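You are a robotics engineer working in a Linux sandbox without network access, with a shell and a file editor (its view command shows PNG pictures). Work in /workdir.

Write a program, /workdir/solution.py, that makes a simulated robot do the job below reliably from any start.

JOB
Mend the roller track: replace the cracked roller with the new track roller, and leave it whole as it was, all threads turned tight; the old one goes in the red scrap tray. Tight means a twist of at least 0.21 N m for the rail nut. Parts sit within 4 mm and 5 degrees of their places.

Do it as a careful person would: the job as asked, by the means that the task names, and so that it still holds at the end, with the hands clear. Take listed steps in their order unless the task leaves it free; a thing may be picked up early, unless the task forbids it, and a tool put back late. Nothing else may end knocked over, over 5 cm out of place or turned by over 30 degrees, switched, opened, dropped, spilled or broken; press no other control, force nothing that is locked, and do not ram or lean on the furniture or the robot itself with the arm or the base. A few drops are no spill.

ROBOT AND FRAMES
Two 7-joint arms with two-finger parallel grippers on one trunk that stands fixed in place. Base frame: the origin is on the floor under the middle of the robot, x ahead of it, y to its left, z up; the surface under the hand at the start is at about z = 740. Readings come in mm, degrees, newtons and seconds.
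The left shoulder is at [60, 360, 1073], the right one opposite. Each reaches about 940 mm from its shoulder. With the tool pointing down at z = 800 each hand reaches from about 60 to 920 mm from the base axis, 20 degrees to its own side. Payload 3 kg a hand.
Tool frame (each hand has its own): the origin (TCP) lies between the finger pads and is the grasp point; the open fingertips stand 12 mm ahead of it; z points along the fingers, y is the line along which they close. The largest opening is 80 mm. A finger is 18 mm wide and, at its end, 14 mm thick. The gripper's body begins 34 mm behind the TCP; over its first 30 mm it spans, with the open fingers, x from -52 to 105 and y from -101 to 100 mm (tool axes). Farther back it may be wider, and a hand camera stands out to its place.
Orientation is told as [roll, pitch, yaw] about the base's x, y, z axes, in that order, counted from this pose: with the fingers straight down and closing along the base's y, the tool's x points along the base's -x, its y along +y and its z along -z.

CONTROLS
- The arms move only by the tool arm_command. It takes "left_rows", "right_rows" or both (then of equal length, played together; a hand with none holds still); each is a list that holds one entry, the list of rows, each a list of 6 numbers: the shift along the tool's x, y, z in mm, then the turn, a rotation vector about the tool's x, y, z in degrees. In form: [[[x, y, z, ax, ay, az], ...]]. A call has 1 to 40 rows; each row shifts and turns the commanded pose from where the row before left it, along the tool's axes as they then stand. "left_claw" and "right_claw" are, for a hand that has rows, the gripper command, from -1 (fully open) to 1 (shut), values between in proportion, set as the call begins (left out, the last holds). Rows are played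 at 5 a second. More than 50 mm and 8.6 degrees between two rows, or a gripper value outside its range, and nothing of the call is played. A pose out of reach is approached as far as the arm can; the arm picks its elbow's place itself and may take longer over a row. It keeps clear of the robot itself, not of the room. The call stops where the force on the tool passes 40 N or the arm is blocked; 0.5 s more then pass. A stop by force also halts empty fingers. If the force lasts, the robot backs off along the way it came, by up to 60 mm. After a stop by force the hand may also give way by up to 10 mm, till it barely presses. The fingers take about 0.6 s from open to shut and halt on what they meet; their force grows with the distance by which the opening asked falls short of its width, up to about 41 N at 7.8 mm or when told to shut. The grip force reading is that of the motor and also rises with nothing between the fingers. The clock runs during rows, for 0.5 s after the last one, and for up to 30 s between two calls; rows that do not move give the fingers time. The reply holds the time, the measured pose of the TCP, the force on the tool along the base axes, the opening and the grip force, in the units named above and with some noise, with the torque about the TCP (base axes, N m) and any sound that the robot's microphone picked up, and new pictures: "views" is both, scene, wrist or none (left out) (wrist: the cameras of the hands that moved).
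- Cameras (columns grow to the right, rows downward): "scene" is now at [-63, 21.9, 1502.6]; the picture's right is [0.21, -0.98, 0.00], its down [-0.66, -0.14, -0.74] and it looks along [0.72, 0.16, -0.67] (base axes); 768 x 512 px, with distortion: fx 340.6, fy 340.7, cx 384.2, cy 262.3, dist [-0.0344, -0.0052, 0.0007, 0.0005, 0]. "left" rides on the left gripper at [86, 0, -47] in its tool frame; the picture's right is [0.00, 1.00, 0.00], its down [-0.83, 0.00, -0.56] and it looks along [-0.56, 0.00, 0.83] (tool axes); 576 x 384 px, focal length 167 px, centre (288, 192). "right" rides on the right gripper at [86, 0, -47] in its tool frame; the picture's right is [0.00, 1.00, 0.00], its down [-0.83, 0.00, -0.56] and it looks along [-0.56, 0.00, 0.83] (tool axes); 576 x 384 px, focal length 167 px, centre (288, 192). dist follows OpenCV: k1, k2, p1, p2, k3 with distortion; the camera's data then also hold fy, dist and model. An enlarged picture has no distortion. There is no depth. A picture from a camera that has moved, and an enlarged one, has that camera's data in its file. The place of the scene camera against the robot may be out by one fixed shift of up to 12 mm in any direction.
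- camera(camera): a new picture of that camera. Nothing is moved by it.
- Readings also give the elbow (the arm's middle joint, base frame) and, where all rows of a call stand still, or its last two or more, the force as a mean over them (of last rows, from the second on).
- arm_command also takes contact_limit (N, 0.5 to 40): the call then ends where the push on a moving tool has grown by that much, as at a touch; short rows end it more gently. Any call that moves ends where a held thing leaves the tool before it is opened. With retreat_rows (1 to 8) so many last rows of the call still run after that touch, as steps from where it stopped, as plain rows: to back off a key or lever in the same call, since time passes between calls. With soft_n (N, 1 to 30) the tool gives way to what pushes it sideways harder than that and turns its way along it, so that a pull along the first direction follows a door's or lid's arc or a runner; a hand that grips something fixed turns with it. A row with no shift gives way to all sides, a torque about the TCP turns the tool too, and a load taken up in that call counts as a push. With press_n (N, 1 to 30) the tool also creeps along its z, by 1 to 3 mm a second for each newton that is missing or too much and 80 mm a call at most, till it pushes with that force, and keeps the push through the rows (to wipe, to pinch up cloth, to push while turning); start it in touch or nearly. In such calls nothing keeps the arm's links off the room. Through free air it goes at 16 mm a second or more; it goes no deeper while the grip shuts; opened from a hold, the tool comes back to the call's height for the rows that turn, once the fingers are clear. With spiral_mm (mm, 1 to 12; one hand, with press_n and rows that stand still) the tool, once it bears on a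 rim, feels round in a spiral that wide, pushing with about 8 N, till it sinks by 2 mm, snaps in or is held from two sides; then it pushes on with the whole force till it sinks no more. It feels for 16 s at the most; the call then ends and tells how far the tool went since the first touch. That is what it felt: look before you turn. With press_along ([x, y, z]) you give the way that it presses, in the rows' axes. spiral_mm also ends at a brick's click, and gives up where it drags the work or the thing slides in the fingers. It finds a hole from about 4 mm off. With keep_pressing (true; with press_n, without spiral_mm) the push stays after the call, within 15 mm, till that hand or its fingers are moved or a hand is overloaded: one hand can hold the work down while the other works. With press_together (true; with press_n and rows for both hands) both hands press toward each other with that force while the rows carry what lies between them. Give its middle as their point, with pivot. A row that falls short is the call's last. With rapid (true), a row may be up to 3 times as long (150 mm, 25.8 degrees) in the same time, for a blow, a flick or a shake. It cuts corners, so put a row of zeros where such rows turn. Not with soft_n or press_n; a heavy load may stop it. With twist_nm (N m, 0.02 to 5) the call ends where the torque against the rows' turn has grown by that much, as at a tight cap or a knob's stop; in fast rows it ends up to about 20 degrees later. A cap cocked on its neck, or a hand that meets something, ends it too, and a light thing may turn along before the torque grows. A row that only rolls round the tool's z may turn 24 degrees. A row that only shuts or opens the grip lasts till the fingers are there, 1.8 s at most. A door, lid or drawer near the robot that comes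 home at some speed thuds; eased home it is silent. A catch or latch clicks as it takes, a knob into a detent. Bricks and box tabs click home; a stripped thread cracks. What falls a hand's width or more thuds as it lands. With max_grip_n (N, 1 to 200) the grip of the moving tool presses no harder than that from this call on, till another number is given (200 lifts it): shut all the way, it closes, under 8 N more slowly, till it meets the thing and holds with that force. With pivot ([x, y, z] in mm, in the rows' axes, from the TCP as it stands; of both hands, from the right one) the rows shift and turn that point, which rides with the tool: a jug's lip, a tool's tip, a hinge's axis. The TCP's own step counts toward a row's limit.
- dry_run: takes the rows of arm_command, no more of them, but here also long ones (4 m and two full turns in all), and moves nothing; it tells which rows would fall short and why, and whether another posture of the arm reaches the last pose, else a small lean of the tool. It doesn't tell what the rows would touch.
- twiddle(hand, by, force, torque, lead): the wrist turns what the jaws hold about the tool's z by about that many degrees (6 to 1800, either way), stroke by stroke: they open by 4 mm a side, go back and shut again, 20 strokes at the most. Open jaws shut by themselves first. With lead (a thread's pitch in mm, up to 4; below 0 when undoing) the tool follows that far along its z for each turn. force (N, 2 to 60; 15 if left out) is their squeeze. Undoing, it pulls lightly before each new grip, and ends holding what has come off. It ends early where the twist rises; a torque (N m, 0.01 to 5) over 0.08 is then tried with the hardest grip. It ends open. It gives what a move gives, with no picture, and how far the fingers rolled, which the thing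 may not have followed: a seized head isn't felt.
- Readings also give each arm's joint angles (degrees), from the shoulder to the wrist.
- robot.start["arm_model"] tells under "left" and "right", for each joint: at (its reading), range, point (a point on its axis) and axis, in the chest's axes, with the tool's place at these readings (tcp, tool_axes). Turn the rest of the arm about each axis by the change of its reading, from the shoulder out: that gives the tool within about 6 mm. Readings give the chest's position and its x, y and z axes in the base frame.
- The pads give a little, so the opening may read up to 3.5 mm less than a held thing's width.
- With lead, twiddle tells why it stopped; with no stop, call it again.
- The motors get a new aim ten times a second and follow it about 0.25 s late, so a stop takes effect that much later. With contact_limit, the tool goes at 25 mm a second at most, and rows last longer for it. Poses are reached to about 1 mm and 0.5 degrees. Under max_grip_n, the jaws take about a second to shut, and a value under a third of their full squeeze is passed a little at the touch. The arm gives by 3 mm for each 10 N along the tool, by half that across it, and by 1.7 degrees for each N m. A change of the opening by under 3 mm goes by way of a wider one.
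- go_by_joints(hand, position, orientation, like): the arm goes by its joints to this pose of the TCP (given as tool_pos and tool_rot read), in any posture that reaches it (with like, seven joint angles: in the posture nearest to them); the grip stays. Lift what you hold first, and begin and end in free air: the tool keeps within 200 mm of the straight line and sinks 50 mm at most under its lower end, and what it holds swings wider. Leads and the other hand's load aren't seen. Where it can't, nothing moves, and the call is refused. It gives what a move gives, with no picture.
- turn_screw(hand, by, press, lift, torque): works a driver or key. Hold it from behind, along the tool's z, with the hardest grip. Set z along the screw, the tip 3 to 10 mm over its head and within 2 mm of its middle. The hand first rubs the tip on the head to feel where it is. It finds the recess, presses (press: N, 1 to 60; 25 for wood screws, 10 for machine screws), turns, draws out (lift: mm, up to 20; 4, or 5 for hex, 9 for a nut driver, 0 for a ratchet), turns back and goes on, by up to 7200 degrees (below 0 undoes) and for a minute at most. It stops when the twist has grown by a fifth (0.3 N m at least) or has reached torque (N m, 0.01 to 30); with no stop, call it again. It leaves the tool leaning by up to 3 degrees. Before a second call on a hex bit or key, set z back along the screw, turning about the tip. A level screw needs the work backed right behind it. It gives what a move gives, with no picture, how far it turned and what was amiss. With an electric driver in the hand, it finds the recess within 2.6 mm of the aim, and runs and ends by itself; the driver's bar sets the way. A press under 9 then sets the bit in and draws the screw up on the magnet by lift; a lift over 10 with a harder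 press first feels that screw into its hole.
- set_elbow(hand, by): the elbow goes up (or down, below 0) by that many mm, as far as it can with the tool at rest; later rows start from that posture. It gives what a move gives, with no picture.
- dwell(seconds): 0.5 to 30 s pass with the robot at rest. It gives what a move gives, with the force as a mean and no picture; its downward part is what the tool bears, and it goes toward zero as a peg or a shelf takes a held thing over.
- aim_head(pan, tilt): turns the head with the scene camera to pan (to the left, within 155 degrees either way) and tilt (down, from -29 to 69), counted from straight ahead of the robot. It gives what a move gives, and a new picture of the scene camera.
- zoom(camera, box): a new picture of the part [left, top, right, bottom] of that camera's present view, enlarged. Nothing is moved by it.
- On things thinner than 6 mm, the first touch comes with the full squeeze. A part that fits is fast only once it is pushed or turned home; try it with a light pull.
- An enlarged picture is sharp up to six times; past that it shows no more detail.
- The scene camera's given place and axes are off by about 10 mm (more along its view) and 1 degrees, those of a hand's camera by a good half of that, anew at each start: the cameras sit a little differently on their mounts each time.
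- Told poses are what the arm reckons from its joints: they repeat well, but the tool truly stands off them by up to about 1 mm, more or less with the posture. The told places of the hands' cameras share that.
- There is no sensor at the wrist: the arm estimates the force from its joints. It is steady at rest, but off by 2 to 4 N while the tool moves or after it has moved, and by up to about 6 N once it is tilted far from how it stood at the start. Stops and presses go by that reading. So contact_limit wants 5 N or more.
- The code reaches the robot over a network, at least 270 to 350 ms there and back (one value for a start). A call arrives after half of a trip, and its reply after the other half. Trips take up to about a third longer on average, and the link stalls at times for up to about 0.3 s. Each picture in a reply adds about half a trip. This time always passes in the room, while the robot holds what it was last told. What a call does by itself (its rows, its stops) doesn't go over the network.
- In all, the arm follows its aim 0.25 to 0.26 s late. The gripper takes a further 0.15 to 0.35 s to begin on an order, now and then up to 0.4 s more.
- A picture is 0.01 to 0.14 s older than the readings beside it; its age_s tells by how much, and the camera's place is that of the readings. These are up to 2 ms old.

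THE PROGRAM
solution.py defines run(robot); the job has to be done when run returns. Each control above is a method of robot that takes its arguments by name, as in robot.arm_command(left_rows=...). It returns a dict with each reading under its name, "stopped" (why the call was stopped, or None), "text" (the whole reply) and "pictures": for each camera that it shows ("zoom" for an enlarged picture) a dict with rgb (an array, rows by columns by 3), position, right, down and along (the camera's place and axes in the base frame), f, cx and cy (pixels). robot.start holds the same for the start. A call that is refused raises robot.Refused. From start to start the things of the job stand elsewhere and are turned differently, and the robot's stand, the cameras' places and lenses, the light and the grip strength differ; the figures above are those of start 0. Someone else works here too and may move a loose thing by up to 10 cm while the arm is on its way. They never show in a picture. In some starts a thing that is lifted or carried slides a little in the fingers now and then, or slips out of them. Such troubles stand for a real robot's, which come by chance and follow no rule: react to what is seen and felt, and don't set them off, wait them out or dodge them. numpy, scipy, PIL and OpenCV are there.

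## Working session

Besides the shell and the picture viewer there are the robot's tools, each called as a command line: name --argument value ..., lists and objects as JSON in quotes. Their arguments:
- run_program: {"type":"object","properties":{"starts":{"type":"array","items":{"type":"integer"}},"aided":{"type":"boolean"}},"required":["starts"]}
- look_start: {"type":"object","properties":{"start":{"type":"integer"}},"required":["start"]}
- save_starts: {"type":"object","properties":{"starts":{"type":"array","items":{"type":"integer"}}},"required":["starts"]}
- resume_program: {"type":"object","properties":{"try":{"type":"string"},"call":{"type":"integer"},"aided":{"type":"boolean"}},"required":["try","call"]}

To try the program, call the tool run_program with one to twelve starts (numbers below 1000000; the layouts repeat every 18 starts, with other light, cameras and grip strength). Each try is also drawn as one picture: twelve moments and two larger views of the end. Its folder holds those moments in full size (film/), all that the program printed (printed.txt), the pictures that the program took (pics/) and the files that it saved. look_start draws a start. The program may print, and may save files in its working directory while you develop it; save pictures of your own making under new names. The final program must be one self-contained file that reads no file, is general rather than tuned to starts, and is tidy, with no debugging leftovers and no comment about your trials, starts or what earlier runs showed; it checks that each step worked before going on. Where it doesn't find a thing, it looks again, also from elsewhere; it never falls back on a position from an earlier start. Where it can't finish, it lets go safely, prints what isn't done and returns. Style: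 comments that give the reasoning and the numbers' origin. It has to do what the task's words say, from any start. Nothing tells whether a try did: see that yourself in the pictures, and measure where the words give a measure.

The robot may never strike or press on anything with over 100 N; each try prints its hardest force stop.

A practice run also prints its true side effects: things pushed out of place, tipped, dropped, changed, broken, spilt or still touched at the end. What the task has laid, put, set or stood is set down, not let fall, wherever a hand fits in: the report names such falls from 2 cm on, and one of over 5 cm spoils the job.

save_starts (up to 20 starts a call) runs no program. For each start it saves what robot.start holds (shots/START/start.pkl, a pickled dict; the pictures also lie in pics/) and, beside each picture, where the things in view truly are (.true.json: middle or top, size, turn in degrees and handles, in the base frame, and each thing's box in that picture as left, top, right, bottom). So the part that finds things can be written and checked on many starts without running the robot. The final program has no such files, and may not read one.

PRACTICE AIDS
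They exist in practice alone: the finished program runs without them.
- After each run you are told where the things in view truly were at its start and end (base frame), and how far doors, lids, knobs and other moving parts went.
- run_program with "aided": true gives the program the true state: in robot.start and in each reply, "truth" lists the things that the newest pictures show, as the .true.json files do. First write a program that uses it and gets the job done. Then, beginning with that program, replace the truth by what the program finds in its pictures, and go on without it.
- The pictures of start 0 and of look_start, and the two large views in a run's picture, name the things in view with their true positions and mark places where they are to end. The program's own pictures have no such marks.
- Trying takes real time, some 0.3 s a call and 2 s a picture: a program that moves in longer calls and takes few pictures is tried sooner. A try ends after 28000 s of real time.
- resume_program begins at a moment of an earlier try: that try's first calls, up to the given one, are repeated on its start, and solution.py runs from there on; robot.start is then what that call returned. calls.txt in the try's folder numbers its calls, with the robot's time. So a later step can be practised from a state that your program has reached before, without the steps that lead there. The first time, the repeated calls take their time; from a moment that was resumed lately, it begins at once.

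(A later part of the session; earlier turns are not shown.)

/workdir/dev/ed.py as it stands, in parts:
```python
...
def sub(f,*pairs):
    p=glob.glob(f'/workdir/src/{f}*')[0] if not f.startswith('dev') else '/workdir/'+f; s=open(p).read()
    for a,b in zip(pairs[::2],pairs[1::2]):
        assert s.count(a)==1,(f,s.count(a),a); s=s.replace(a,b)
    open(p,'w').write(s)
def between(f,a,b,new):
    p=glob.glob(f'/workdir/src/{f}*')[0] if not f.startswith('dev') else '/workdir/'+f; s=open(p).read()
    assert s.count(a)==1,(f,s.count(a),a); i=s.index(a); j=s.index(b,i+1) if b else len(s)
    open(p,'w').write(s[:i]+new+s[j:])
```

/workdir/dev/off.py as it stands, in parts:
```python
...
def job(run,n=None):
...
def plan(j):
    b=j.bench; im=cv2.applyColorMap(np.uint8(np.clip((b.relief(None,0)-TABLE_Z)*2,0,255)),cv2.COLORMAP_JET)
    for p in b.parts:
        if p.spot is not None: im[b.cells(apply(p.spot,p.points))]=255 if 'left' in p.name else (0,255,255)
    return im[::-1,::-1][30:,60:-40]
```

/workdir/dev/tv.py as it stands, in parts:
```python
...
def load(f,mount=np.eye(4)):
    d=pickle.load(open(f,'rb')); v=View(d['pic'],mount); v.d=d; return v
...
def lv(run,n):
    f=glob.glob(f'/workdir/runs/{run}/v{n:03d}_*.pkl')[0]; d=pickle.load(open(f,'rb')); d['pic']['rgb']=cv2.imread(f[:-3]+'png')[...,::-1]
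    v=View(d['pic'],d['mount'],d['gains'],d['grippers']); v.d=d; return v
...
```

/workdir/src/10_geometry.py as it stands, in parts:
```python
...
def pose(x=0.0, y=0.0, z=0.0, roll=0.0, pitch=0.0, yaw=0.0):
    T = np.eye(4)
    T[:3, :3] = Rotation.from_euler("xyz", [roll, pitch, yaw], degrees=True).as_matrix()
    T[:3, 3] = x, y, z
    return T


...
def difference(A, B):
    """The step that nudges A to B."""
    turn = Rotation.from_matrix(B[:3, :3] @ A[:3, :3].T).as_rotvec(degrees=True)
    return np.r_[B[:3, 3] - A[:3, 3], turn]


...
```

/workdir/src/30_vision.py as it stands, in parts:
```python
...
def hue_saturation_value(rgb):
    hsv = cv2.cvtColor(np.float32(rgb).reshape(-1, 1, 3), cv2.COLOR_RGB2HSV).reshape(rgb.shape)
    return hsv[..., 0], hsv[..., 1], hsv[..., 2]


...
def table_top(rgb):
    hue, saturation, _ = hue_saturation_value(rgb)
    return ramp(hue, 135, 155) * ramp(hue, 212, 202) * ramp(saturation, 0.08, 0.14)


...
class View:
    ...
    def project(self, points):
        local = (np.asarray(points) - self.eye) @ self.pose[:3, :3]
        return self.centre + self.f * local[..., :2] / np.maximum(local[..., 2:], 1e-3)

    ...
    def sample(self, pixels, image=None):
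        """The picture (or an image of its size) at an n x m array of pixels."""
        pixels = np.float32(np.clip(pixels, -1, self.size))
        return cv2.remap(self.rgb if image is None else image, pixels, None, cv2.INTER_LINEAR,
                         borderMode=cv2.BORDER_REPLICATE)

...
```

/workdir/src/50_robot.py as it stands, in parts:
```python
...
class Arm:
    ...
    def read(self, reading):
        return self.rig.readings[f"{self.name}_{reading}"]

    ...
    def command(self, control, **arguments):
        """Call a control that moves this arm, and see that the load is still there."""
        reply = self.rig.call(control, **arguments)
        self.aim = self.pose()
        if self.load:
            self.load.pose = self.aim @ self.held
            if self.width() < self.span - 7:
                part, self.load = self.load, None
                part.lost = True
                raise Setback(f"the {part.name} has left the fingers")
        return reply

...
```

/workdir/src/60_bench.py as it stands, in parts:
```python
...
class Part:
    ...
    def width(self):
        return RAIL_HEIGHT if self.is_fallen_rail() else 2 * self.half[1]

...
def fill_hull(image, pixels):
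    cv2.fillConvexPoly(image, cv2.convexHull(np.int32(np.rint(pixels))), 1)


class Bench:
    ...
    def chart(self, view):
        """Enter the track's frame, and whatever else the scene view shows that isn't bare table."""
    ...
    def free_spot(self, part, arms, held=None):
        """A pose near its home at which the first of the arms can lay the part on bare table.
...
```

```bash
cd /workdir && cat src/80_job.py; cat dev/debug.py; cat dev/off.py; cat dev/build.sh; cat dev/ed.py
```

```text
# --------------------------------------------------------------------------------------------
# The job.
# --------------------------------------------------------------------------------------------

class Job(Handler):
    def survey(self):
        """Find the track, correct the cameras on it, find the rest and choose where to lay things."""
        rig, bench = self.rig, self.bench
        for arm in rig.arms:
            arm.move(at_height(arm.aim, arm.aside[2, 3]), arm.aside, opening=80)
        rough = self.sight_track()
        close_up = rig.scene.look(apply(rough, grid((-190, 190), (-170, 170), (0, 110))))
        bench.track = track = self.gauge_track(rough)
        self.correct(rig.scene, close_up, track, (10, 1.0))
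        rig.right.move(rig.right.wound(track @ pose(-130, -130, 250), 0))
        self.correct(rig.right.camera, rig.right.camera.look(), track, (5, 0.6))
        rig.right.move(rig.right.aside)

        tints = roller_colours(close_up, track) * rig.scene.gains
        worn = brown(100 * tints)
        if (worn > 0.5).sum() != 1:
            raise Setback("no single roller stands out as the cracked one")
        places = roller_places(track)
        slot = places.pop(worn.argmax())
        self.cracked = Part("cracked roller", CRACKED_ROLLER, slot)
        self.new, self.tray = Part("new roller", ROLLER, slot), Part("scrap tray", TRAY)
        self.rails, self.nuts = [[Part(f"{'left' if place[1, 3] > 0 else 'right'} {name}", shape, track @ place)
                                  for shape, place in TRACK if shape is kind]
                                 for name, kind in (("rail", RAIL), ("nut", NUT))]
        bench.parts = [*self.rails, *self.nuts, self.cracked, *[Part("roller", ROLLER, place) for place in places]]
        whole = rig.scene.look()
        bench.chart(whole)
        for part, arm in ((self.new, rig.left), (self.tray, rig.right)):
            self.locate(part, arm)
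            bench.parts.append(part)
        bench.chart(whole)
        self.cracked.spot = bench.free_spot(self.cracked, rig.arms)
        for part in self.rails + self.nuts:
            part.spot = bench.free_spot(part, [rig.left])

    def sight_track(self):
        """The track's rough pose by the scene camera; the head turns if it doesn't show."""
        for pan in (None, 0, 40, -40):
            if pan is not None:
                self.rig.scene.take_place(self.rig.call("aim_head", pan=pan, tilt=45))
            track, support = find_track(self.rig.scene.look(), (650, 50), 500)
            if support > 0.5:
                return pose(*track[:2, 3], TABLE_Z, yaw=wrap(heading(track), 180))
        raise Failure("the track is nowhere to be seen")

    def gauge_track(self, track):
        """Measure the track with the left hand's camera. Views from opposite sides tell the
        camera's own error from the track's place; two from afar come first, then close ones."""
        arm, sightings = self.rig.left, []
        for stations in (((0, 240, 45), (0, 240, -135)),
                         ((STUD_Y, 150, -135), (STUD_Y, 150, 45), (-STUD_Y, 150, 80), (-STUD_Y, 150, -100))):
            for y, z, winding in stations:
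                arm.move(arm.wound(track @ pose(0, y, z), winding))
                view = arm.camera.look()
                seen, support = (fit(TRACK, [view], track, leeway(4, 4, 4, 0.5, 0.5, 1)) if y else
                                 find_track(view, track[:2, 3], 100))
                if support < 0.4:
                    raise Setback("the left hand's camera doesn't make out the track")
                sightings.append((view, seen))
            arm.camera.mount, poses = calibrate(sightings, TRACK, track, (5, 0.6), leeway(20, 20, yaw=3))
            left_rail, left_nut, right_rail, right_nut = poses
            dx, dy = left_nut[:2, 3] - right_nut[:2, 3]
            yaws = heading(left_rail), heading(right_rail), np.degrees(np.arctan2(-dx, dy))
            track = pose(*(left_nut[:2, 3] + right_nut[:2, 3]) / 2, TABLE_Z, yaw=np.mean(yaws))
        arm.camera.gains /= np.median(roller_colours(sightings[0][0], track), 0)
        arm.move(raised(arm.aim, 100), arm.aside)
        return track

    @staticmethod
    def correct(camera, view, track, mount_error):
        """Correct a camera's place by the measured track, and its colours by the grey rollers."""
        seen, support = find_track(view, track[:2, 3], 100)
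        if support < 0.5:
            raise Setback(f"the {camera.name} camera doesn't make out the track")
        camera.mount, _ = calibrate([(view, seen)], TRACK, track, mount_error, leeway())
        camera.gains /= np.median(roller_colours(view, track), 0)

    def take_off_nut(self, nut):
        arm = self.rig.left
        if not arm.load:
            self.inspect(nut, arm)
            if nut.is_home(THREAD_LENGTH + 3):
                self.unscrew(nut)
            else:
                self.pick(nut, arm)
        self.park(arm)

    def straddle(self, nut, winding):
        """Set the open fingers round a nut on its stud, with the wrist's axis along the stud."""
        arm = self.rig.left
        grasp = arm.wound(at_height(nut.home, max(nut.pose[2, 3], nut.home[2, 3]) + nut.grip_height), winding)
        self.travel(arm, grasp, nut.opening())
        self.reach_round(nut, arm, grasp)

    def unscrew(self, nut):
        """Turn a nut off its thread, till it follows a light pull."""
        arm = self.rig.left
        self.straddle(nut, WRIST_LOW + 35)
        to_go = 360 * (nut.home[2, 3] + THREAD_LENGTH + 0.5 - nut.pose[2, 3]) / THREAD_PITCH
        for _ in range(14):
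            to_go -= arm.stroke(-1, 0, THREAD_PITCH * (to_go > 0), max_grip_n=HARDEST)[0]
            if abs(arm.width() - nut.width()) > 4:
                arm.play([STILL], nut.opening())
                raise Setback(f"the fingers have lost the {nut.name}")
            if to_go < 0:
                on_stud, arm.span = arm.aim, arm.width()
                arm.note_hold(nut, raised(arm.pose(), -nut.grip_height))
                if not arm.move(raised(on_stud, 6), step=1.5, contact_limit=TOUCH):
                    return
                arm.let_go()
                arm.move(on_stud)
            arm.stroke(1, nut.opening())
        raise Setback(f"the {nut.name} doesn't come off")

    def take_off(self, part):
        """Lift a rail or the cracked roller out of the track and lay it on the table."""
        arm = self.rig.left
        self.pass_on(self.rig.right)
        if not arm.load:
            self.pick(part, arm)
        if part.is_roller:
            self.pass_on(arm)
        else:
            self.park(arm)

    def is_scrapped(self, roller):
        """Whether the roller was last seen within the tray's walls, down on its floor."""
        ends = apply(inverse(self.tray.pose) @ roller.pose, [(-TUBE_LENGTH / 2, 0, 0), (TUBE_LENGTH / 2, 0, 0)])
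        return (abs(ends) < self.tray.half).all()

    def scrap(self, roller):
        """Lay the cracked roller in the tray with the right hand."""
        arm, tray = self.rig.right, self.tray
        if roller.lost:
            self.search(roller, arm)
        if arm.load or not self.is_scrapped(roller):
            self.fetch(roller, arm)
            before = tray.pose
            bed = before @ pose(z=TRAY_FLOOR + ROLLER_RADIUS - TRAY_HEIGHT / 2)
            seat = self.present(arm, min((bed, bed @ pose(yaw=180)), key=lambda T: abs(arm.winding(T) + 45)))
            if not self.confirm(tray, self.rig.scene, before):
                self.park(arm)
                self.make_way(arm)
                self.locate(tray, arm)
            if not arm.load or abs(difference(before, tray.pose)).max() > 10:
                raise Setback("the scrap tray isn't where it was")
            if not self.set_down(arm, seat):
                raise Setback("the cracked roller doesn't go into the tray")
            self.inspect(roller, arm)
            if not self.is_scrapped(roller):
                raise Setback("the cracked roller isn't in the tray")
        self.make_way(arm)

    def put_back(self, part):
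        """Fit the new roller or a rail, and see that it sits."""
        arm = self.rig.left
        self.fetch(part, arm)
        seat = self.present(arm, part.home)
        if not arm.holds_squarely():
            raise Setback(f"the {part.name} has slid in the fingers")
        proud = arm.lower(seat)
        for _ in range(5):
            if proud < 2:
                break
            if part.is_roller:
                arm.play([STILL] * 3, press_n=7, spiral_mm=6)
            elif proud > DOWEL_TOP - FRAME_HEIGHT + 10:     # on the stud's tip, or on the step to its shank
                arm.play([STILL] * 3, press_n=8, spiral_mm=4 if proud > SHANK_TOP - FRAME_HEIGHT + 8 else 2)
            else:                                           # on the dowels: swing about the stud
                arm.play([[0, 0, 0, 0, 0, turn] for turn in [0.4] * 7 + [-0.4] * 14 + [0.4] * 7], press_n=6,
                         pivot=[-float(arm.held[0, 3]), 0.0, 0.0])
            proud = arm.pose()[2, 3] - seat[2, 3]
        self.check_hold(arm)
        if not part.is_home():
            raise Setback(f"the {part.name} doesn't go home")
        self.release(arm)
        part.spot = None
        self.inspect(part, arm)
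        if not part.is_home():
            raise Setback(f"the {part.name} doesn't sit")

    def screw_on(self, nut):
        """Run a nut down its thread with a light grip, and tighten it."""
        arm = self.rig.left
        if nut.lost:
            self.search(nut, arm)
        if arm.load or not nut.is_home(THREAD_LENGTH + 3):
            self.set_on_stud(nut)
        self.straddle(nut, WRIST_HIGH - 35)
        lowest = nut.home[2, 3] + nut.grip_height
        for _ in range(14):
            _, stopped = arm.stroke(1, 0, THREAD_PITCH, lowest, max_grip_n=18, twist_nm=0.2)
            arm.stroke(-1, nut.opening())
            if (stopped or arm.aim[2, 3] < lowest + 0.3) and self.tighten(nut):
                break
        else:
            raise Setback(f"the {nut.name} doesn't get tight")
        arm.move(raised(arm.aim, 30))
        nut.pose = nut.home
        self.inspect(nut, arm)
        if not nut.is_home(THREAD_LENGTH / 2):
            self.unscrew(nut)
            raise Setback(f"the {nut.name} jammed short of the rail")

    def tighten(self, nut):
        """Turn a nut on with a firm grip; returns whether the twist showed it to be tight.

        At 35 N the fingers slip over the lobes at 0.3 to 0.5 N m, which spares the thread. The
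        twist sags between lobes, so its peaks count, less what the same steps read in free air."""
        arm = self.rig.left
        idle = arm.twists(4).mean()
        arm.play([STILL] * 4, 0, max_grip_n=35)
        twist = np.sort(arm.twists(12))[-4:].mean() - idle
        arm.play([STILL], nut.opening())
        print(f"The twist on the {nut.name} is {twist:.2f} N m.")
        return twist > 1.25 * TIGHT

    def set_on_stud(self, nut):
        arm = self.rig.left
        self.fetch(nut, arm)
        seat = self.present(arm, arm.wound(raised(nut.home, THREAD_LENGTH), 45))
        if not arm.holds_squarely():
            raise Setback(f"the {nut.name} has slid in the fingers")
        if arm.lower(seat) > 3:
            arm.play([STILL] * 3, press_n=6, spiral_mm=3)
        self.check_hold(arm)
        if not nut.is_home(THREAD_LENGTH + 3):
            raise Setback(f"the {nut.name} doesn't go on its stud")
        self.release(arm)
        nut.spot = None
        self.inspect(nut, arm)
        if not nut.is_home(THREAD_LENGTH + 3):
            raise Setback(f"the {nut.name} doesn't stay on its stud")

    def steps(self):
        """The steps in their order. The parts are only known once the first is done."""
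        yield "find the parts", self.survey, ()
        for nut in self.nuts:
            yield f"take off the {nut.name}", self.take_off_nut, (nut,)
        for part in (*self.rails, self.cracked):
            yield f"take off the {part.name}", self.take_off, (part,)
        yield "lay the cracked roller in the tray", self.scrap, (self.cracked,)
        for part in (self.new, *self.rails):
            yield f"fit the {part.name}", self.put_back, (part,)
        for nut in self.nuts:
            yield f"screw the {nut.name} tight", self.screw_on, (nut,)

    def work(self):
        for name, step, arguments in self.steps():
            print(f"Next: {name}.")
            for _ in range(6):
                try:
                    step(*arguments)
                    break
                except Setback as setback:
                    print(f"Setback: {setback}.")
            else:
                raise Failure(f"couldn't {name}")

    def withdraw(self):
        """Lay down what the hands still hold, and take them clear."""
        for arm in self.rig.arms:
            with suppress(Setback, Failure):
                if arm.load:
                    self.park(arm)
            with suppress(Setback):
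                if arm.load:
                    arm.lower(at_height(arm.aim, TABLE_Z))
                    self.release(arm)
            with suppress(Setback):
                arm.play([STILL], arm.width() + PLAY)
                self.make_way(arm)


def run(robot):
    job = Job(robot)
    try:
        job.work()
        print("The track is mended.")
    except Failure as failure:
        print(f"Not done: {failure}.")
    job.withdraw()


# ---- development only: logs and pictures ----
import pickle, time, builtins
_log = open("log.txt", "w"); _state = dict(n=0, clock=0, truth=None, pic=0, job=None)
np.set_printoptions(precision=1, suppress=True, linewidth=200)
def log(*a):
    builtins.print("[%d %.0f]" % (_state["n"], _state["clock"]), *a, file=_log, flush=True)
def print(*a):
    log("##", *a)
    if str(a[0]).startswith(("Next", "Setback")) and _state["job"] and hasattr(_state["job"], "nuts"): dump(_state["job"])
    if not str(a[0]).startswith("Next") and not ("twist" in a[0] and float(a[0].split()[-3]) < 0.24): builtins.print("[%d %.0fs]" % (_state["n"], _state["clock"]), *a)
def six(T): return np.r_[T[:3, 3], Rotation.from_matrix(T[:3, :3]).as_euler("xyz", degrees=True)]
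_call = Rig.call
def call(self, control, **k):
    r = _call(self, control, **k)
    _state["n"] += 1; _state["clock"] = self.readings["clock"]
    if control == "zoom":
        _state["truth"] = r.get("truth"); _state["raw"] = r["pictures"]["zoom"]
        return r
    h = "right" if "right_rows" in k or k.get("hand") == "right" else "left"
    o = self.readings
    ex = [l[:160] for l in r["text"].split("\n") if not l.startswith(("clock", "left_", "right_", "chest", "head", "truth"))]
    log(h[0], control[:7], {a: (len(b[0]) if a.endswith("rows") else round(b, 2) if isinstance(b, float) else b) for a, b in k.items()},
        *[o[h + x] for x in ("_tool_pos", "_tool_rot", "_contact_force", "_width", "_finger_force")], "tz", o[h + "_wrist_torque"][2], "j7", o[h + "_joint angles"][6], *ex)
    return r
Rig.call = call
_look = Camera.look
def look(self, *a, **k):
    v = _look(self, *a, **k)
    v.tag = "v%03d_%s" % (_state["n"], self.name)
    pic = dict(_state["raw"]); cv2.imwrite(v.tag + ".png", pic.pop("rgb")[..., ::-1])
    pickle.dump(dict(pic=pic, mount=self.mount, gains=self.gains, grippers=v.screens, truth=_state["truth"]), open(v.tag + ".pkl", "wb"))
    return v
Camera.look = look
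_NAMES = {NUT: "rail nut", RAIL: "guide rail", ROLLER: "track roller", CRACKED_ROLLER: "cracked roller", TRAY: "red scrap tray"}
_match = match
def match(shape, views, start, freedom):
    T, s = _match(shape, views, start, freedom)
    c = [t for t in _state["truth"] or [] if t["name"] == _NAMES[shape] and "centre" in t]
    tr = ""
    if c:
        t = min(c, key=lambda t: np.linalg.norm(T[:3, 3] - t["centre"])); tr = "TRUE %s yaw %s tilt %s" % (t["centre"], t["yaw"], t["tilt"])
    if s > 0.4 or len(views) < 3 and (views[0].f > 400 or "scene" not in views[0].tag and views[0].f > 180):
        log("   match", _NAMES[shape], [v.tag for v in views], "%.2f" % s, six(T), "from", six(start), tr)
    return T, s
_check = Handler.check_hold
def check_hold(self, arm, *a, **k):
    r = _check(self, arm, *a, **k); log("   held", arm.load.name, six(arm.held)[[0, 2, 4]]); return r
Handler.check_hold = check_hold
_SHAPES = [NUT, RAIL, ROLLER, CRACKED_ROLLER, TRAY]
class _P(pickle.Pickler):
    def persistent_id(self, o):
        return next((str(i) for i, s in enumerate(_SHAPES) if s is o), None)
class _U(pickle.Unpickler):
    def persistent_load(self, i): return _SHAPES[int(i)]
def dump(j):
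    P = j.bench.parts; r = j.rig
    with open("state%03d.pkl" % _state["n"], "wb") as f:
        _P(f).dump(dict(parts=[(p.name, p.shape, p.home, p.pose, p.spot) for p in P], ground=j.bench.ground, track=j.bench.track, table=j.bench.table, lost=[p.lost for p in P],
            cams=[(c.mount, c.gains) for c in (r.scene, r.left.camera, r.right.camera)],
            loads=[(P.index(a.load) if a.load else None, a.held) for a in r.arms]))
def restore(robot, run, n):
    d = _U(open("/workdir/runs/%s/state%03d.pkl" % (run, n), "rb")).load()
    class R:
        def __getattr__(s, k): return getattr(robot, k)
    w = R(); w.start = dict(robot.dwell(seconds=0.5))
    w.start["pictures"] = {c: robot.camera(camera=c)["pictures"][c] for c in ("scene", "left", "right")}
    j = Job(w); r = j.rig; _state["n"] = n + 4; _state["job"] = j
    for name, shape, home, T, spot in d["parts"]:
        p = Part(name, shape, home); p.pose, p.spot = T, spot; j.bench.parts.append(p)
    P = j.bench.parts; j.bench.ground, j.bench.track = d["ground"], d["track"]
    j.rails, j.nuts, j.cracked, j.new, j.tray = P[:2], P[2:4], P[4], P[-2], P[-1]
    for c, (m, g) in zip((r.scene, r.left.camera, r.right.camera), d["cams"]): c.mount, c.gains = m, g
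    for a, (i, held) in zip(r.arms, d["loads"]): a.load, a.held = None if i is None else P[i], held; a.span = a.width()
    for p, lost in zip(P, d.get("lost", [])): p.lost = lost
    j.bench.table = d["table"] if "table" in d else np.uint8(ndimage.binary_fill_holes(j.bench.ground <= TABLE_Z))
    return j
def resume(robot, run, n, first, last=99, prepare=lambda j: None):
    j = restore(robot, run, n); prepare(j); steps = list(j.steps())[first:last + 1]; j.steps = lambda: steps; j.work(); print("done")
_survey = Job.survey
def survey(self):
    _state["job"] = self
    try:
        _survey(self)
    finally:
        for c in (self.rig.scene, self.rig.left.camera, self.rig.right.camera): log("mount", c.name, difference(np.eye(4), c.mount), c.gains * 100)
        b = self.bench; r = b.relief(None, 0)
        for p in b.parts:
            log("part", p.name, six(p.pose), None if p.spot is None else six(p.spot))
        im = cv2.applyColorMap(np.uint8(np.clip((r - TABLE_Z) * 2, 0, 255)), cv2.COLORMAP_JET)
        for p in b.parts:
            if p.spot is not None: im[b.cells(apply(p.spot, p.points))] = 255
        cv2.imwrite("map.png", im[::-1, ::-1])
Job.survey = survey
"""offline job from a saved state: exec(open('dev/off.py').read()); j=job(run,n)"""
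exec(open('/workdir/dev/tv.py').read())
_S=[NUT,RAIL,ROLLER,CRACKED_ROLLER,TRAY]
class U(pickle.Unpickler):
    def persistent_load(s,i): return _S[int(i)]
def six(T): return np.r_[T[:3,3],Rotation.from_matrix(T[:3,:3]).as_euler("xyz",degrees=True)].round(1)
def job(run,n=None):
    f=sorted(glob.glob(f'/workdir/runs/{run}/state*.pkl'))[0] if n is None else f'/workdir/runs/{run}/state{n:03d}.pkl'
    d=U(open(f,'rb')).load()
    class R: start=pickle.load(open('/workdir/shots/0/start.pkl','rb'))
    j=Job(R)
    for name,shape,home,T,spot in d['parts']:
        p=Part(name,shape,home); p.pose,p.spot=T,spot; j.bench.parts.append(p)
    P=j.bench.parts; j.bench.ground,j.bench.track=d['ground'],d['track']
    j.bench.table=d["table"] if "table" in d else np.uint8(ndimage.binary_fill_holes(j.bench.ground<=TABLE_Z))
    j.rails,j.nuts,j.cracked,j.new,j.tray=P[:2],P[2:4],P[4],P[-2],P[-1]
    return j
def plan(j):
    b=j.bench; im=cv2.applyColorMap(np.uint8(np.clip((b.relief(None,0)-TABLE_Z)*2,0,255)),cv2.COLORMAP_JET)
    for p in b.parts:
        if p.spot is not None: im[b.cells(apply(p.spot,p.points))]=255 if 'left' in p.name else (0,255,255)
    return im[::-1,::-1][30:,60:-40]
#!/bin/sh
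# usage: dev/build.sh [extra dev files...]   (none = the final program)
cd /workdir && cat src/[0-9]*.py "$@" > solution.py && python3 -m py_compile solution.py && wc -l solution.py
import glob
def sub(f,*pairs):
    p=glob.glob(f'/workdir/src/{f}*')[0] if not f.startswith('dev') else '/workdir/'+f; s=open(p).read()
    for a,b in zip(pairs[::2],pairs[1::2]):
        assert s.count(a)==1,(f,s.count(a),a); s=s.replace(a,b)
    open(p,'w').write(s)
def between(f,a,b,new):
    p=glob.glob(f'/workdir/src/{f}*')[0] if not f.startswith('dev') else '/workdir/'+f; s=open(p).read()
    assert s.count(a)==1,(f,s.count(a),a); i=s.index(a); j=s.index(b,i+1) if b else len(s)
    open(p,'w').write(s[:i]+new+s[j:])
```

```bash
cd /workdir && cat dev/tv.py; ls runs | tail -40; ls runs/022_start19 | head -40; ls shots | head -50; cat dev/mont.py
```

```text
import glob,pickle,sys,time
for f in sorted(glob.glob('/workdir/src/[1-9]*.py')): exec(open(f).read())
np.set_printoptions(precision=2,suppress=True,linewidth=170)
def load(f,mount=np.eye(4)):
    d=pickle.load(open(f,'rb')); v=View(d['pic'],mount); v.d=d; return v
def draw(v,items,sc=2):
    im=cv2.resize(np.uint8(v.rgb),None,fx=sc,fy=sc,interpolation=cv2.INTER_CUBIC)
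    for sh,T in items:
        s=Scan(v,sh,T,2.5); o,w=s.edges()
        for p,a,b in zip(s.pixels,o,w):
            q=np.rint((p+.5)*sc-.5).astype(int); im[q[1],q[0]]=(0,255,0) if b>0 and abs(a)<1.2 else (255,0,255)
    return im[...,::-1]
def lv(run,n):
    f=glob.glob(f'/workdir/runs/{run}/v{n:03d}_*.pkl')[0]; d=pickle.load(open(f,'rb')); d['pic']['rgb']=cv2.imread(f[:-3]+'png')[...,::-1]
    v=View(d['pic'],d['mount'],d['gains'],d['grippers']); v.d=d; return v
def wire(im,v,T,lo,hi,sc,col=(0,255,255)):
    c=grid(*zip(lo,hi)); p=np.rint((v.project(apply(T,c))+.5)*sc-.5).astype(int)
    for i in range(8):
        for j in range(i):
            if (c[i]!=c[j]).sum()==1: cv2.line(im,tuple(map(int,p[i])),tuple(map(int,p[j])),col,1)
013_start10
013_start12
013_start14
013_start15
013_start2
013_start4
013_start5
013_start7
014_start13
015_start5
016_start0
016_start1
016_start11
016_start15
016_start5
016_start9
017_start0
017_start1
017_start15
017_start5
018_start19
018_start23
018_start30
018_start33
019_start33
020_start33
021_start33
022_start19
022_start20
022_start21
022_start22
022_start23
022_start24
022_start25
022_start26
022_start30
022_start32
022_start34
022_start35
023_start35
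calls.txt
film
film.png
log.txt
map.png
pics
printed.txt
solution.py
state027.pkl
state057.pkl
state087.pkl
state102.pkl
state117.pkl
state134.pkl
state160.pkl
state181.pkl
state199.pkl
state217.pkl
state315.pkl
v003_scene.pkl
v003_scene.png
v004_scene.pkl
v004_scene.png
v006_left.pkl
v006_left.png
v008_left.pkl
v008_left.png
v010_left.pkl
v010_left.png
v012_left.pkl
v012_left.png
v014_left.pkl
v014_left.png
v016_left.pkl
v016_left.png
v019_right.pkl
v019_right.png
v021_scene.pkl
v021_scene.png
v022_scene.pkl
0
1
10
11
12
13
14
15
16
17
2
3
4
5
6
7
8
9
import sys
from PIL import Image
# usage: mont.py out cols scale files...
out,cols,sc=sys.argv[1],int(sys.argv[2]),float(sys.argv[3])
ims=[Image.open(f).convert('RGB') for f in sys.argv[4:]]
ims=[i.resize((int(i.width*sc),int(i.height*sc)),Image.LANCZOS) for i in ims]
w=max(i.width for i in ims);h=max(i.height for i in ims)
W=Image.new('RGB',(w*cols,h*((len(ims)+cols-1)//cols)))
for n,i in enumerate(ims): W.paste(i,((n%cols)*w,(n//cols)*h))
W.save(out)
```

```bash
cd /workdir && cat > dev/t1.py <<'E'
exec(open('dev/off.py').read())
ims=[]
for run in sorted(glob.glob('runs/022*')):
    run=run[5:]; j=job(run); v=lv(run,21)
    smooth=cv2.GaussianBlur(v.rgb,(0,0),1.2); h,s,val=hue_saturation_value(smooth)
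    ims.append(np.c_[np.uint8(np.clip(v.rgb[...,::-1],0,255)).transpose(0,2,1),cv2.applyColorMap(np.uint8(np.clip(s*(table_top(smooth)>.5)*600,0,255)),cv2.COLORMAP_JET).transpose(0,2,1)].transpose(0,2,1)[::2,::2])
cv2.imwrite('dev/m0.png',np.vstack([np.hstack(ims[i:i+2]) for i in range(0,12,2)]))
E
python3 dev/t1.py
```

```text
(no output)
```

View /workdir/dev/m0.png

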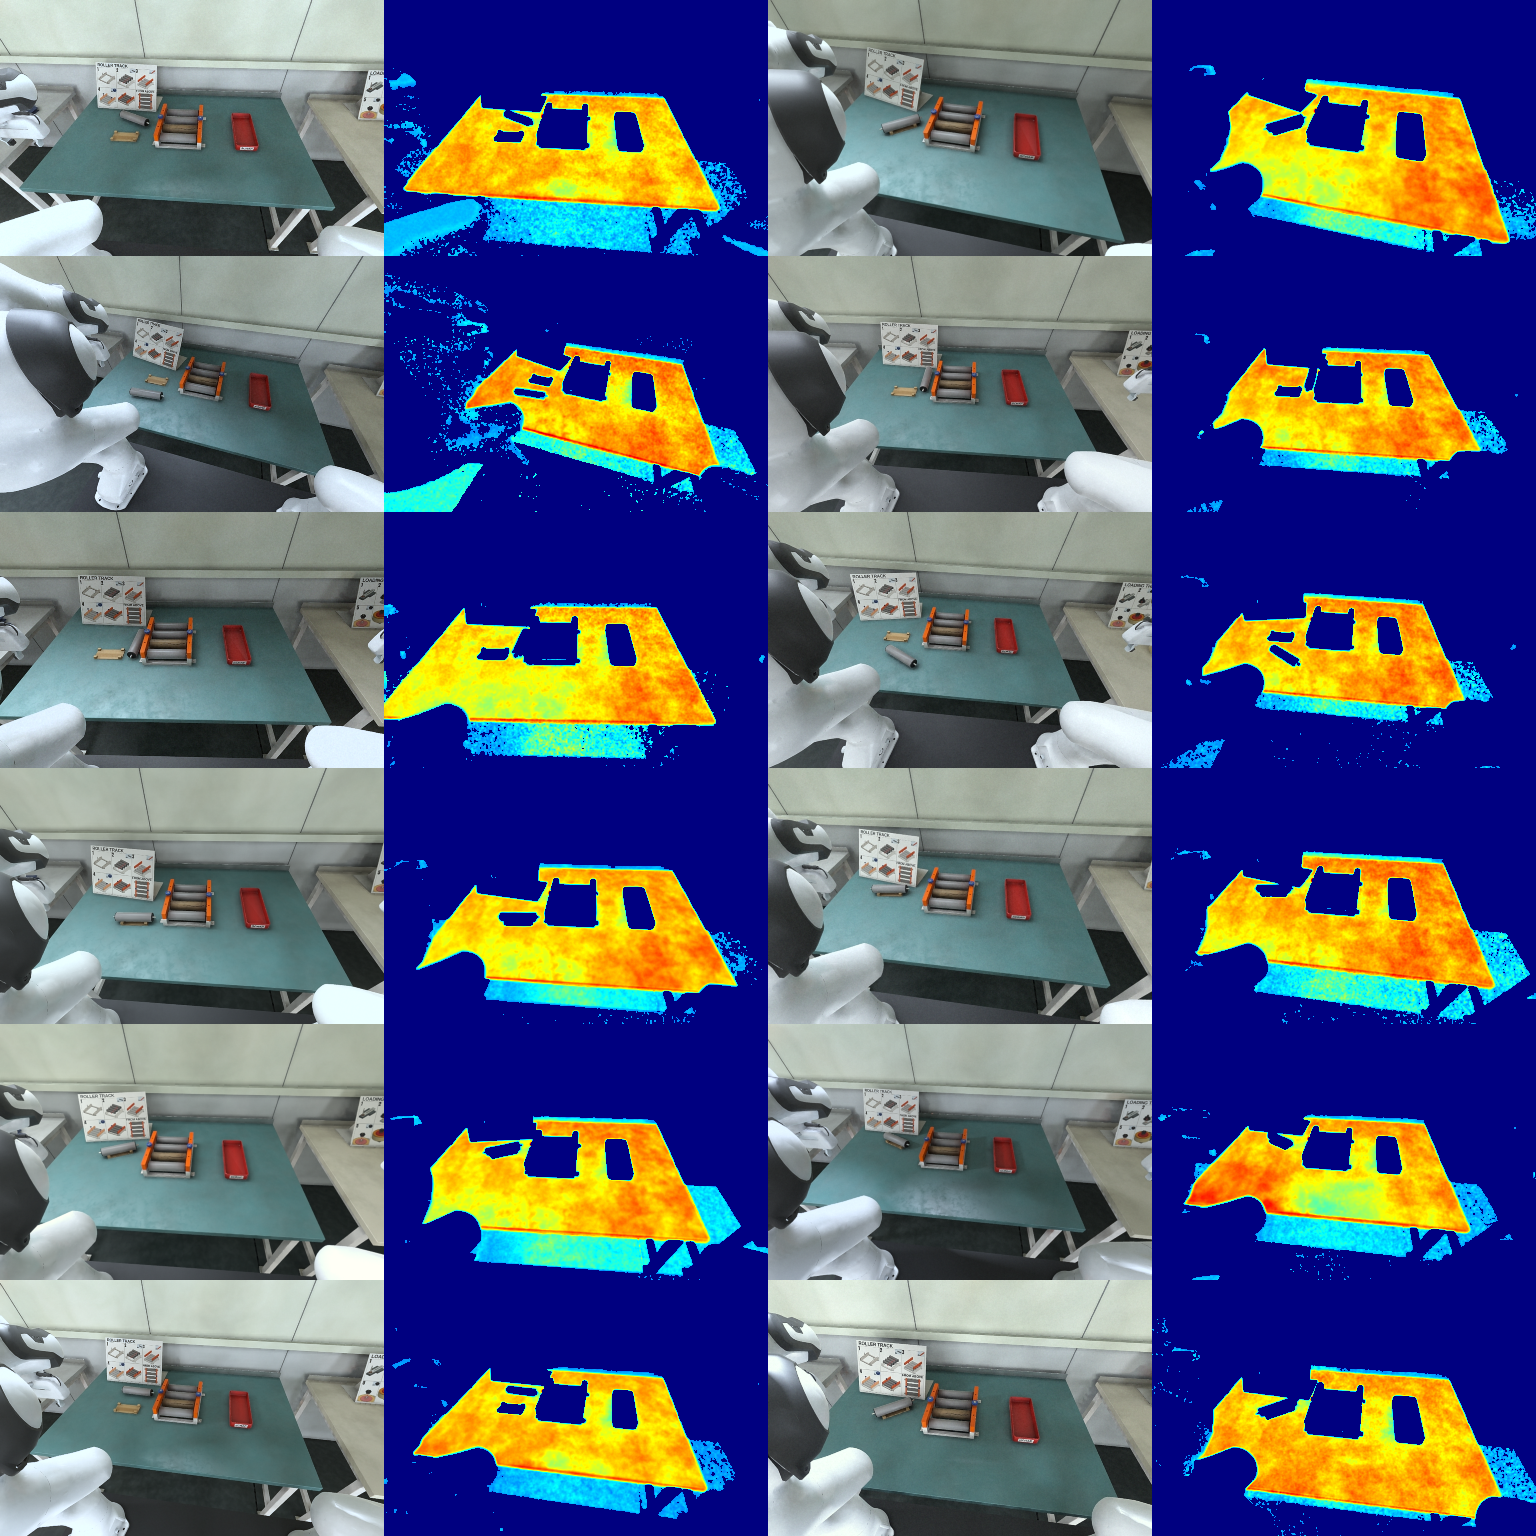

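```bash
cd /workdir && cat > dev/e1.py <<'E'
exec(open('dev/ed.py').read())
between('60','        value, bare = smooth.max(2)','        # What the known things hide','''        _, saturation, value = hue_saturation_value(smooth)
        bare = table_top(smooth) > 0.5
        # The floor has the table's hue, but two thirds of its saturation and a third of its brightness.
        top = bare & (saturation > 0.78 * np.percentile(saturation[bare], 70))
        top &= value > 0.45 * np.median(value[top])
        patches = ndimage.label(ndimage.binary_opening(top, iterations=3))[0]
        outline = np.zeros(bare.shape, np.uint8)
        fill_hull(outline, np.argwhere(patches == np.bincount(patches[patches > 0]).argmax())[:, ::-1])
        self.table = view.sample(view.project(self.places), outline)
        bare = outline * bare
''')
E
python3 dev/e1.py; cat > dev/t1.py <<'E'
exec(open('dev/off.py').read())
ims=[]
for run in sorted(glob.glob('runs/022*')):
    run=run[5:]; j=job(run); v=lv(run,21); b=j.bench
    for p in b.parts: p.spot=None
    b.chart(v)
    j.cracked.spot=b.free_spot(j.cracked,j.rig.arms)
    for p in j.rails+j.nuts: p.spot=b.free_spot(p,[j.rig.left])
    im=plan(j).copy(); t=b.table[::-1,::-1][30:,60:-40]; im[t==0]//=2
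    cv2.putText(im,run[-2:],(5,20),0,0.7,(255,255,255)); ims.append(im)
cv2.imwrite('dev/m0.png',np.vstack([np.hstack(ims[i:i+3]) for i in range(0,12,3)]))
E
time python3 dev/t1.py
```

```text
real	0m11.172s
user	0m11.067s
sys	0m0.469s
```

View /workdir/dev/m0.png

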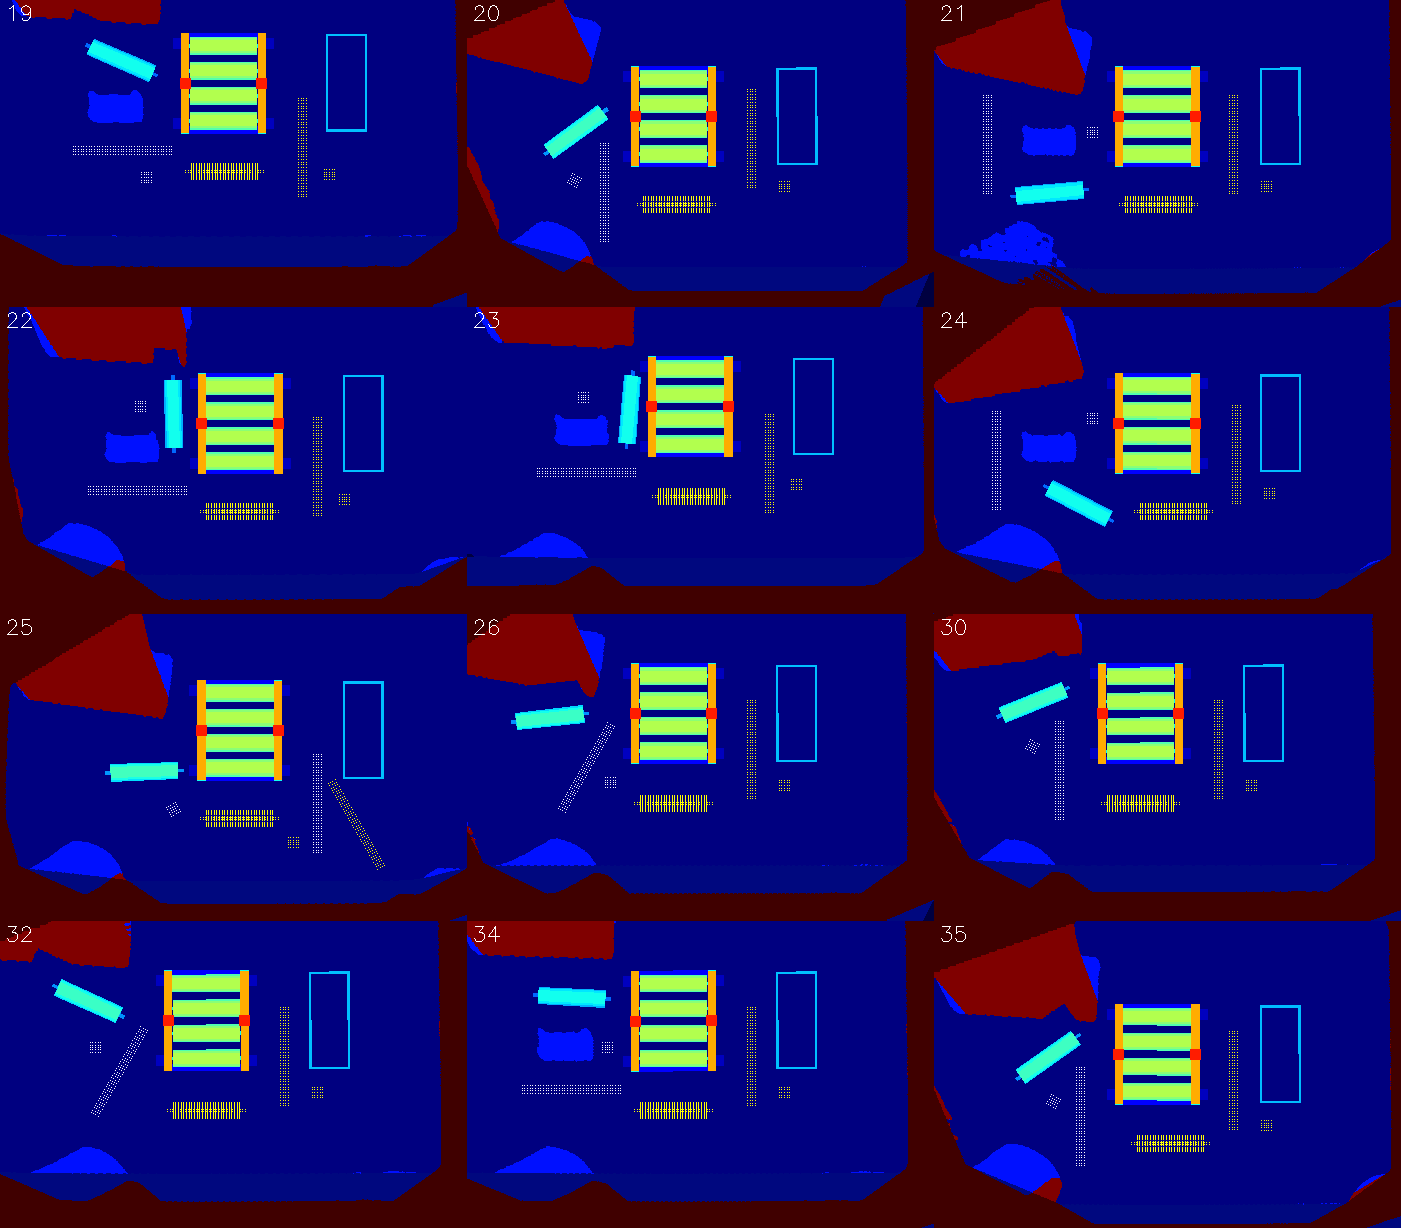

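```bash
cd /workdir && cat > dev/e1.py <<'E'
exec(open('dev/ed.py').read())
sub('50','''            self.load.pose = self.aim @ self.held
            if self.width() < self.span - 7:
                part, self.load = self.load, None
                part.lost = True
''','''            part, before = self.load, self.load.pose
            part.pose = self.aim @ self.held
            if self.width() < self.span - 7:
                # The hand runs on by up to 60 mm till the loss stops it.
                back = difference(part.pose, before)[:3]
                part.pose = pose(*back * 60 / max(np.linalg.norm(back), 60)) @ part.pose
                self.load, part.lost = None, True
''')
E
python3 dev/e1.py; dev/build.sh dev/debug.py
```

```text
1623 solution.py
```

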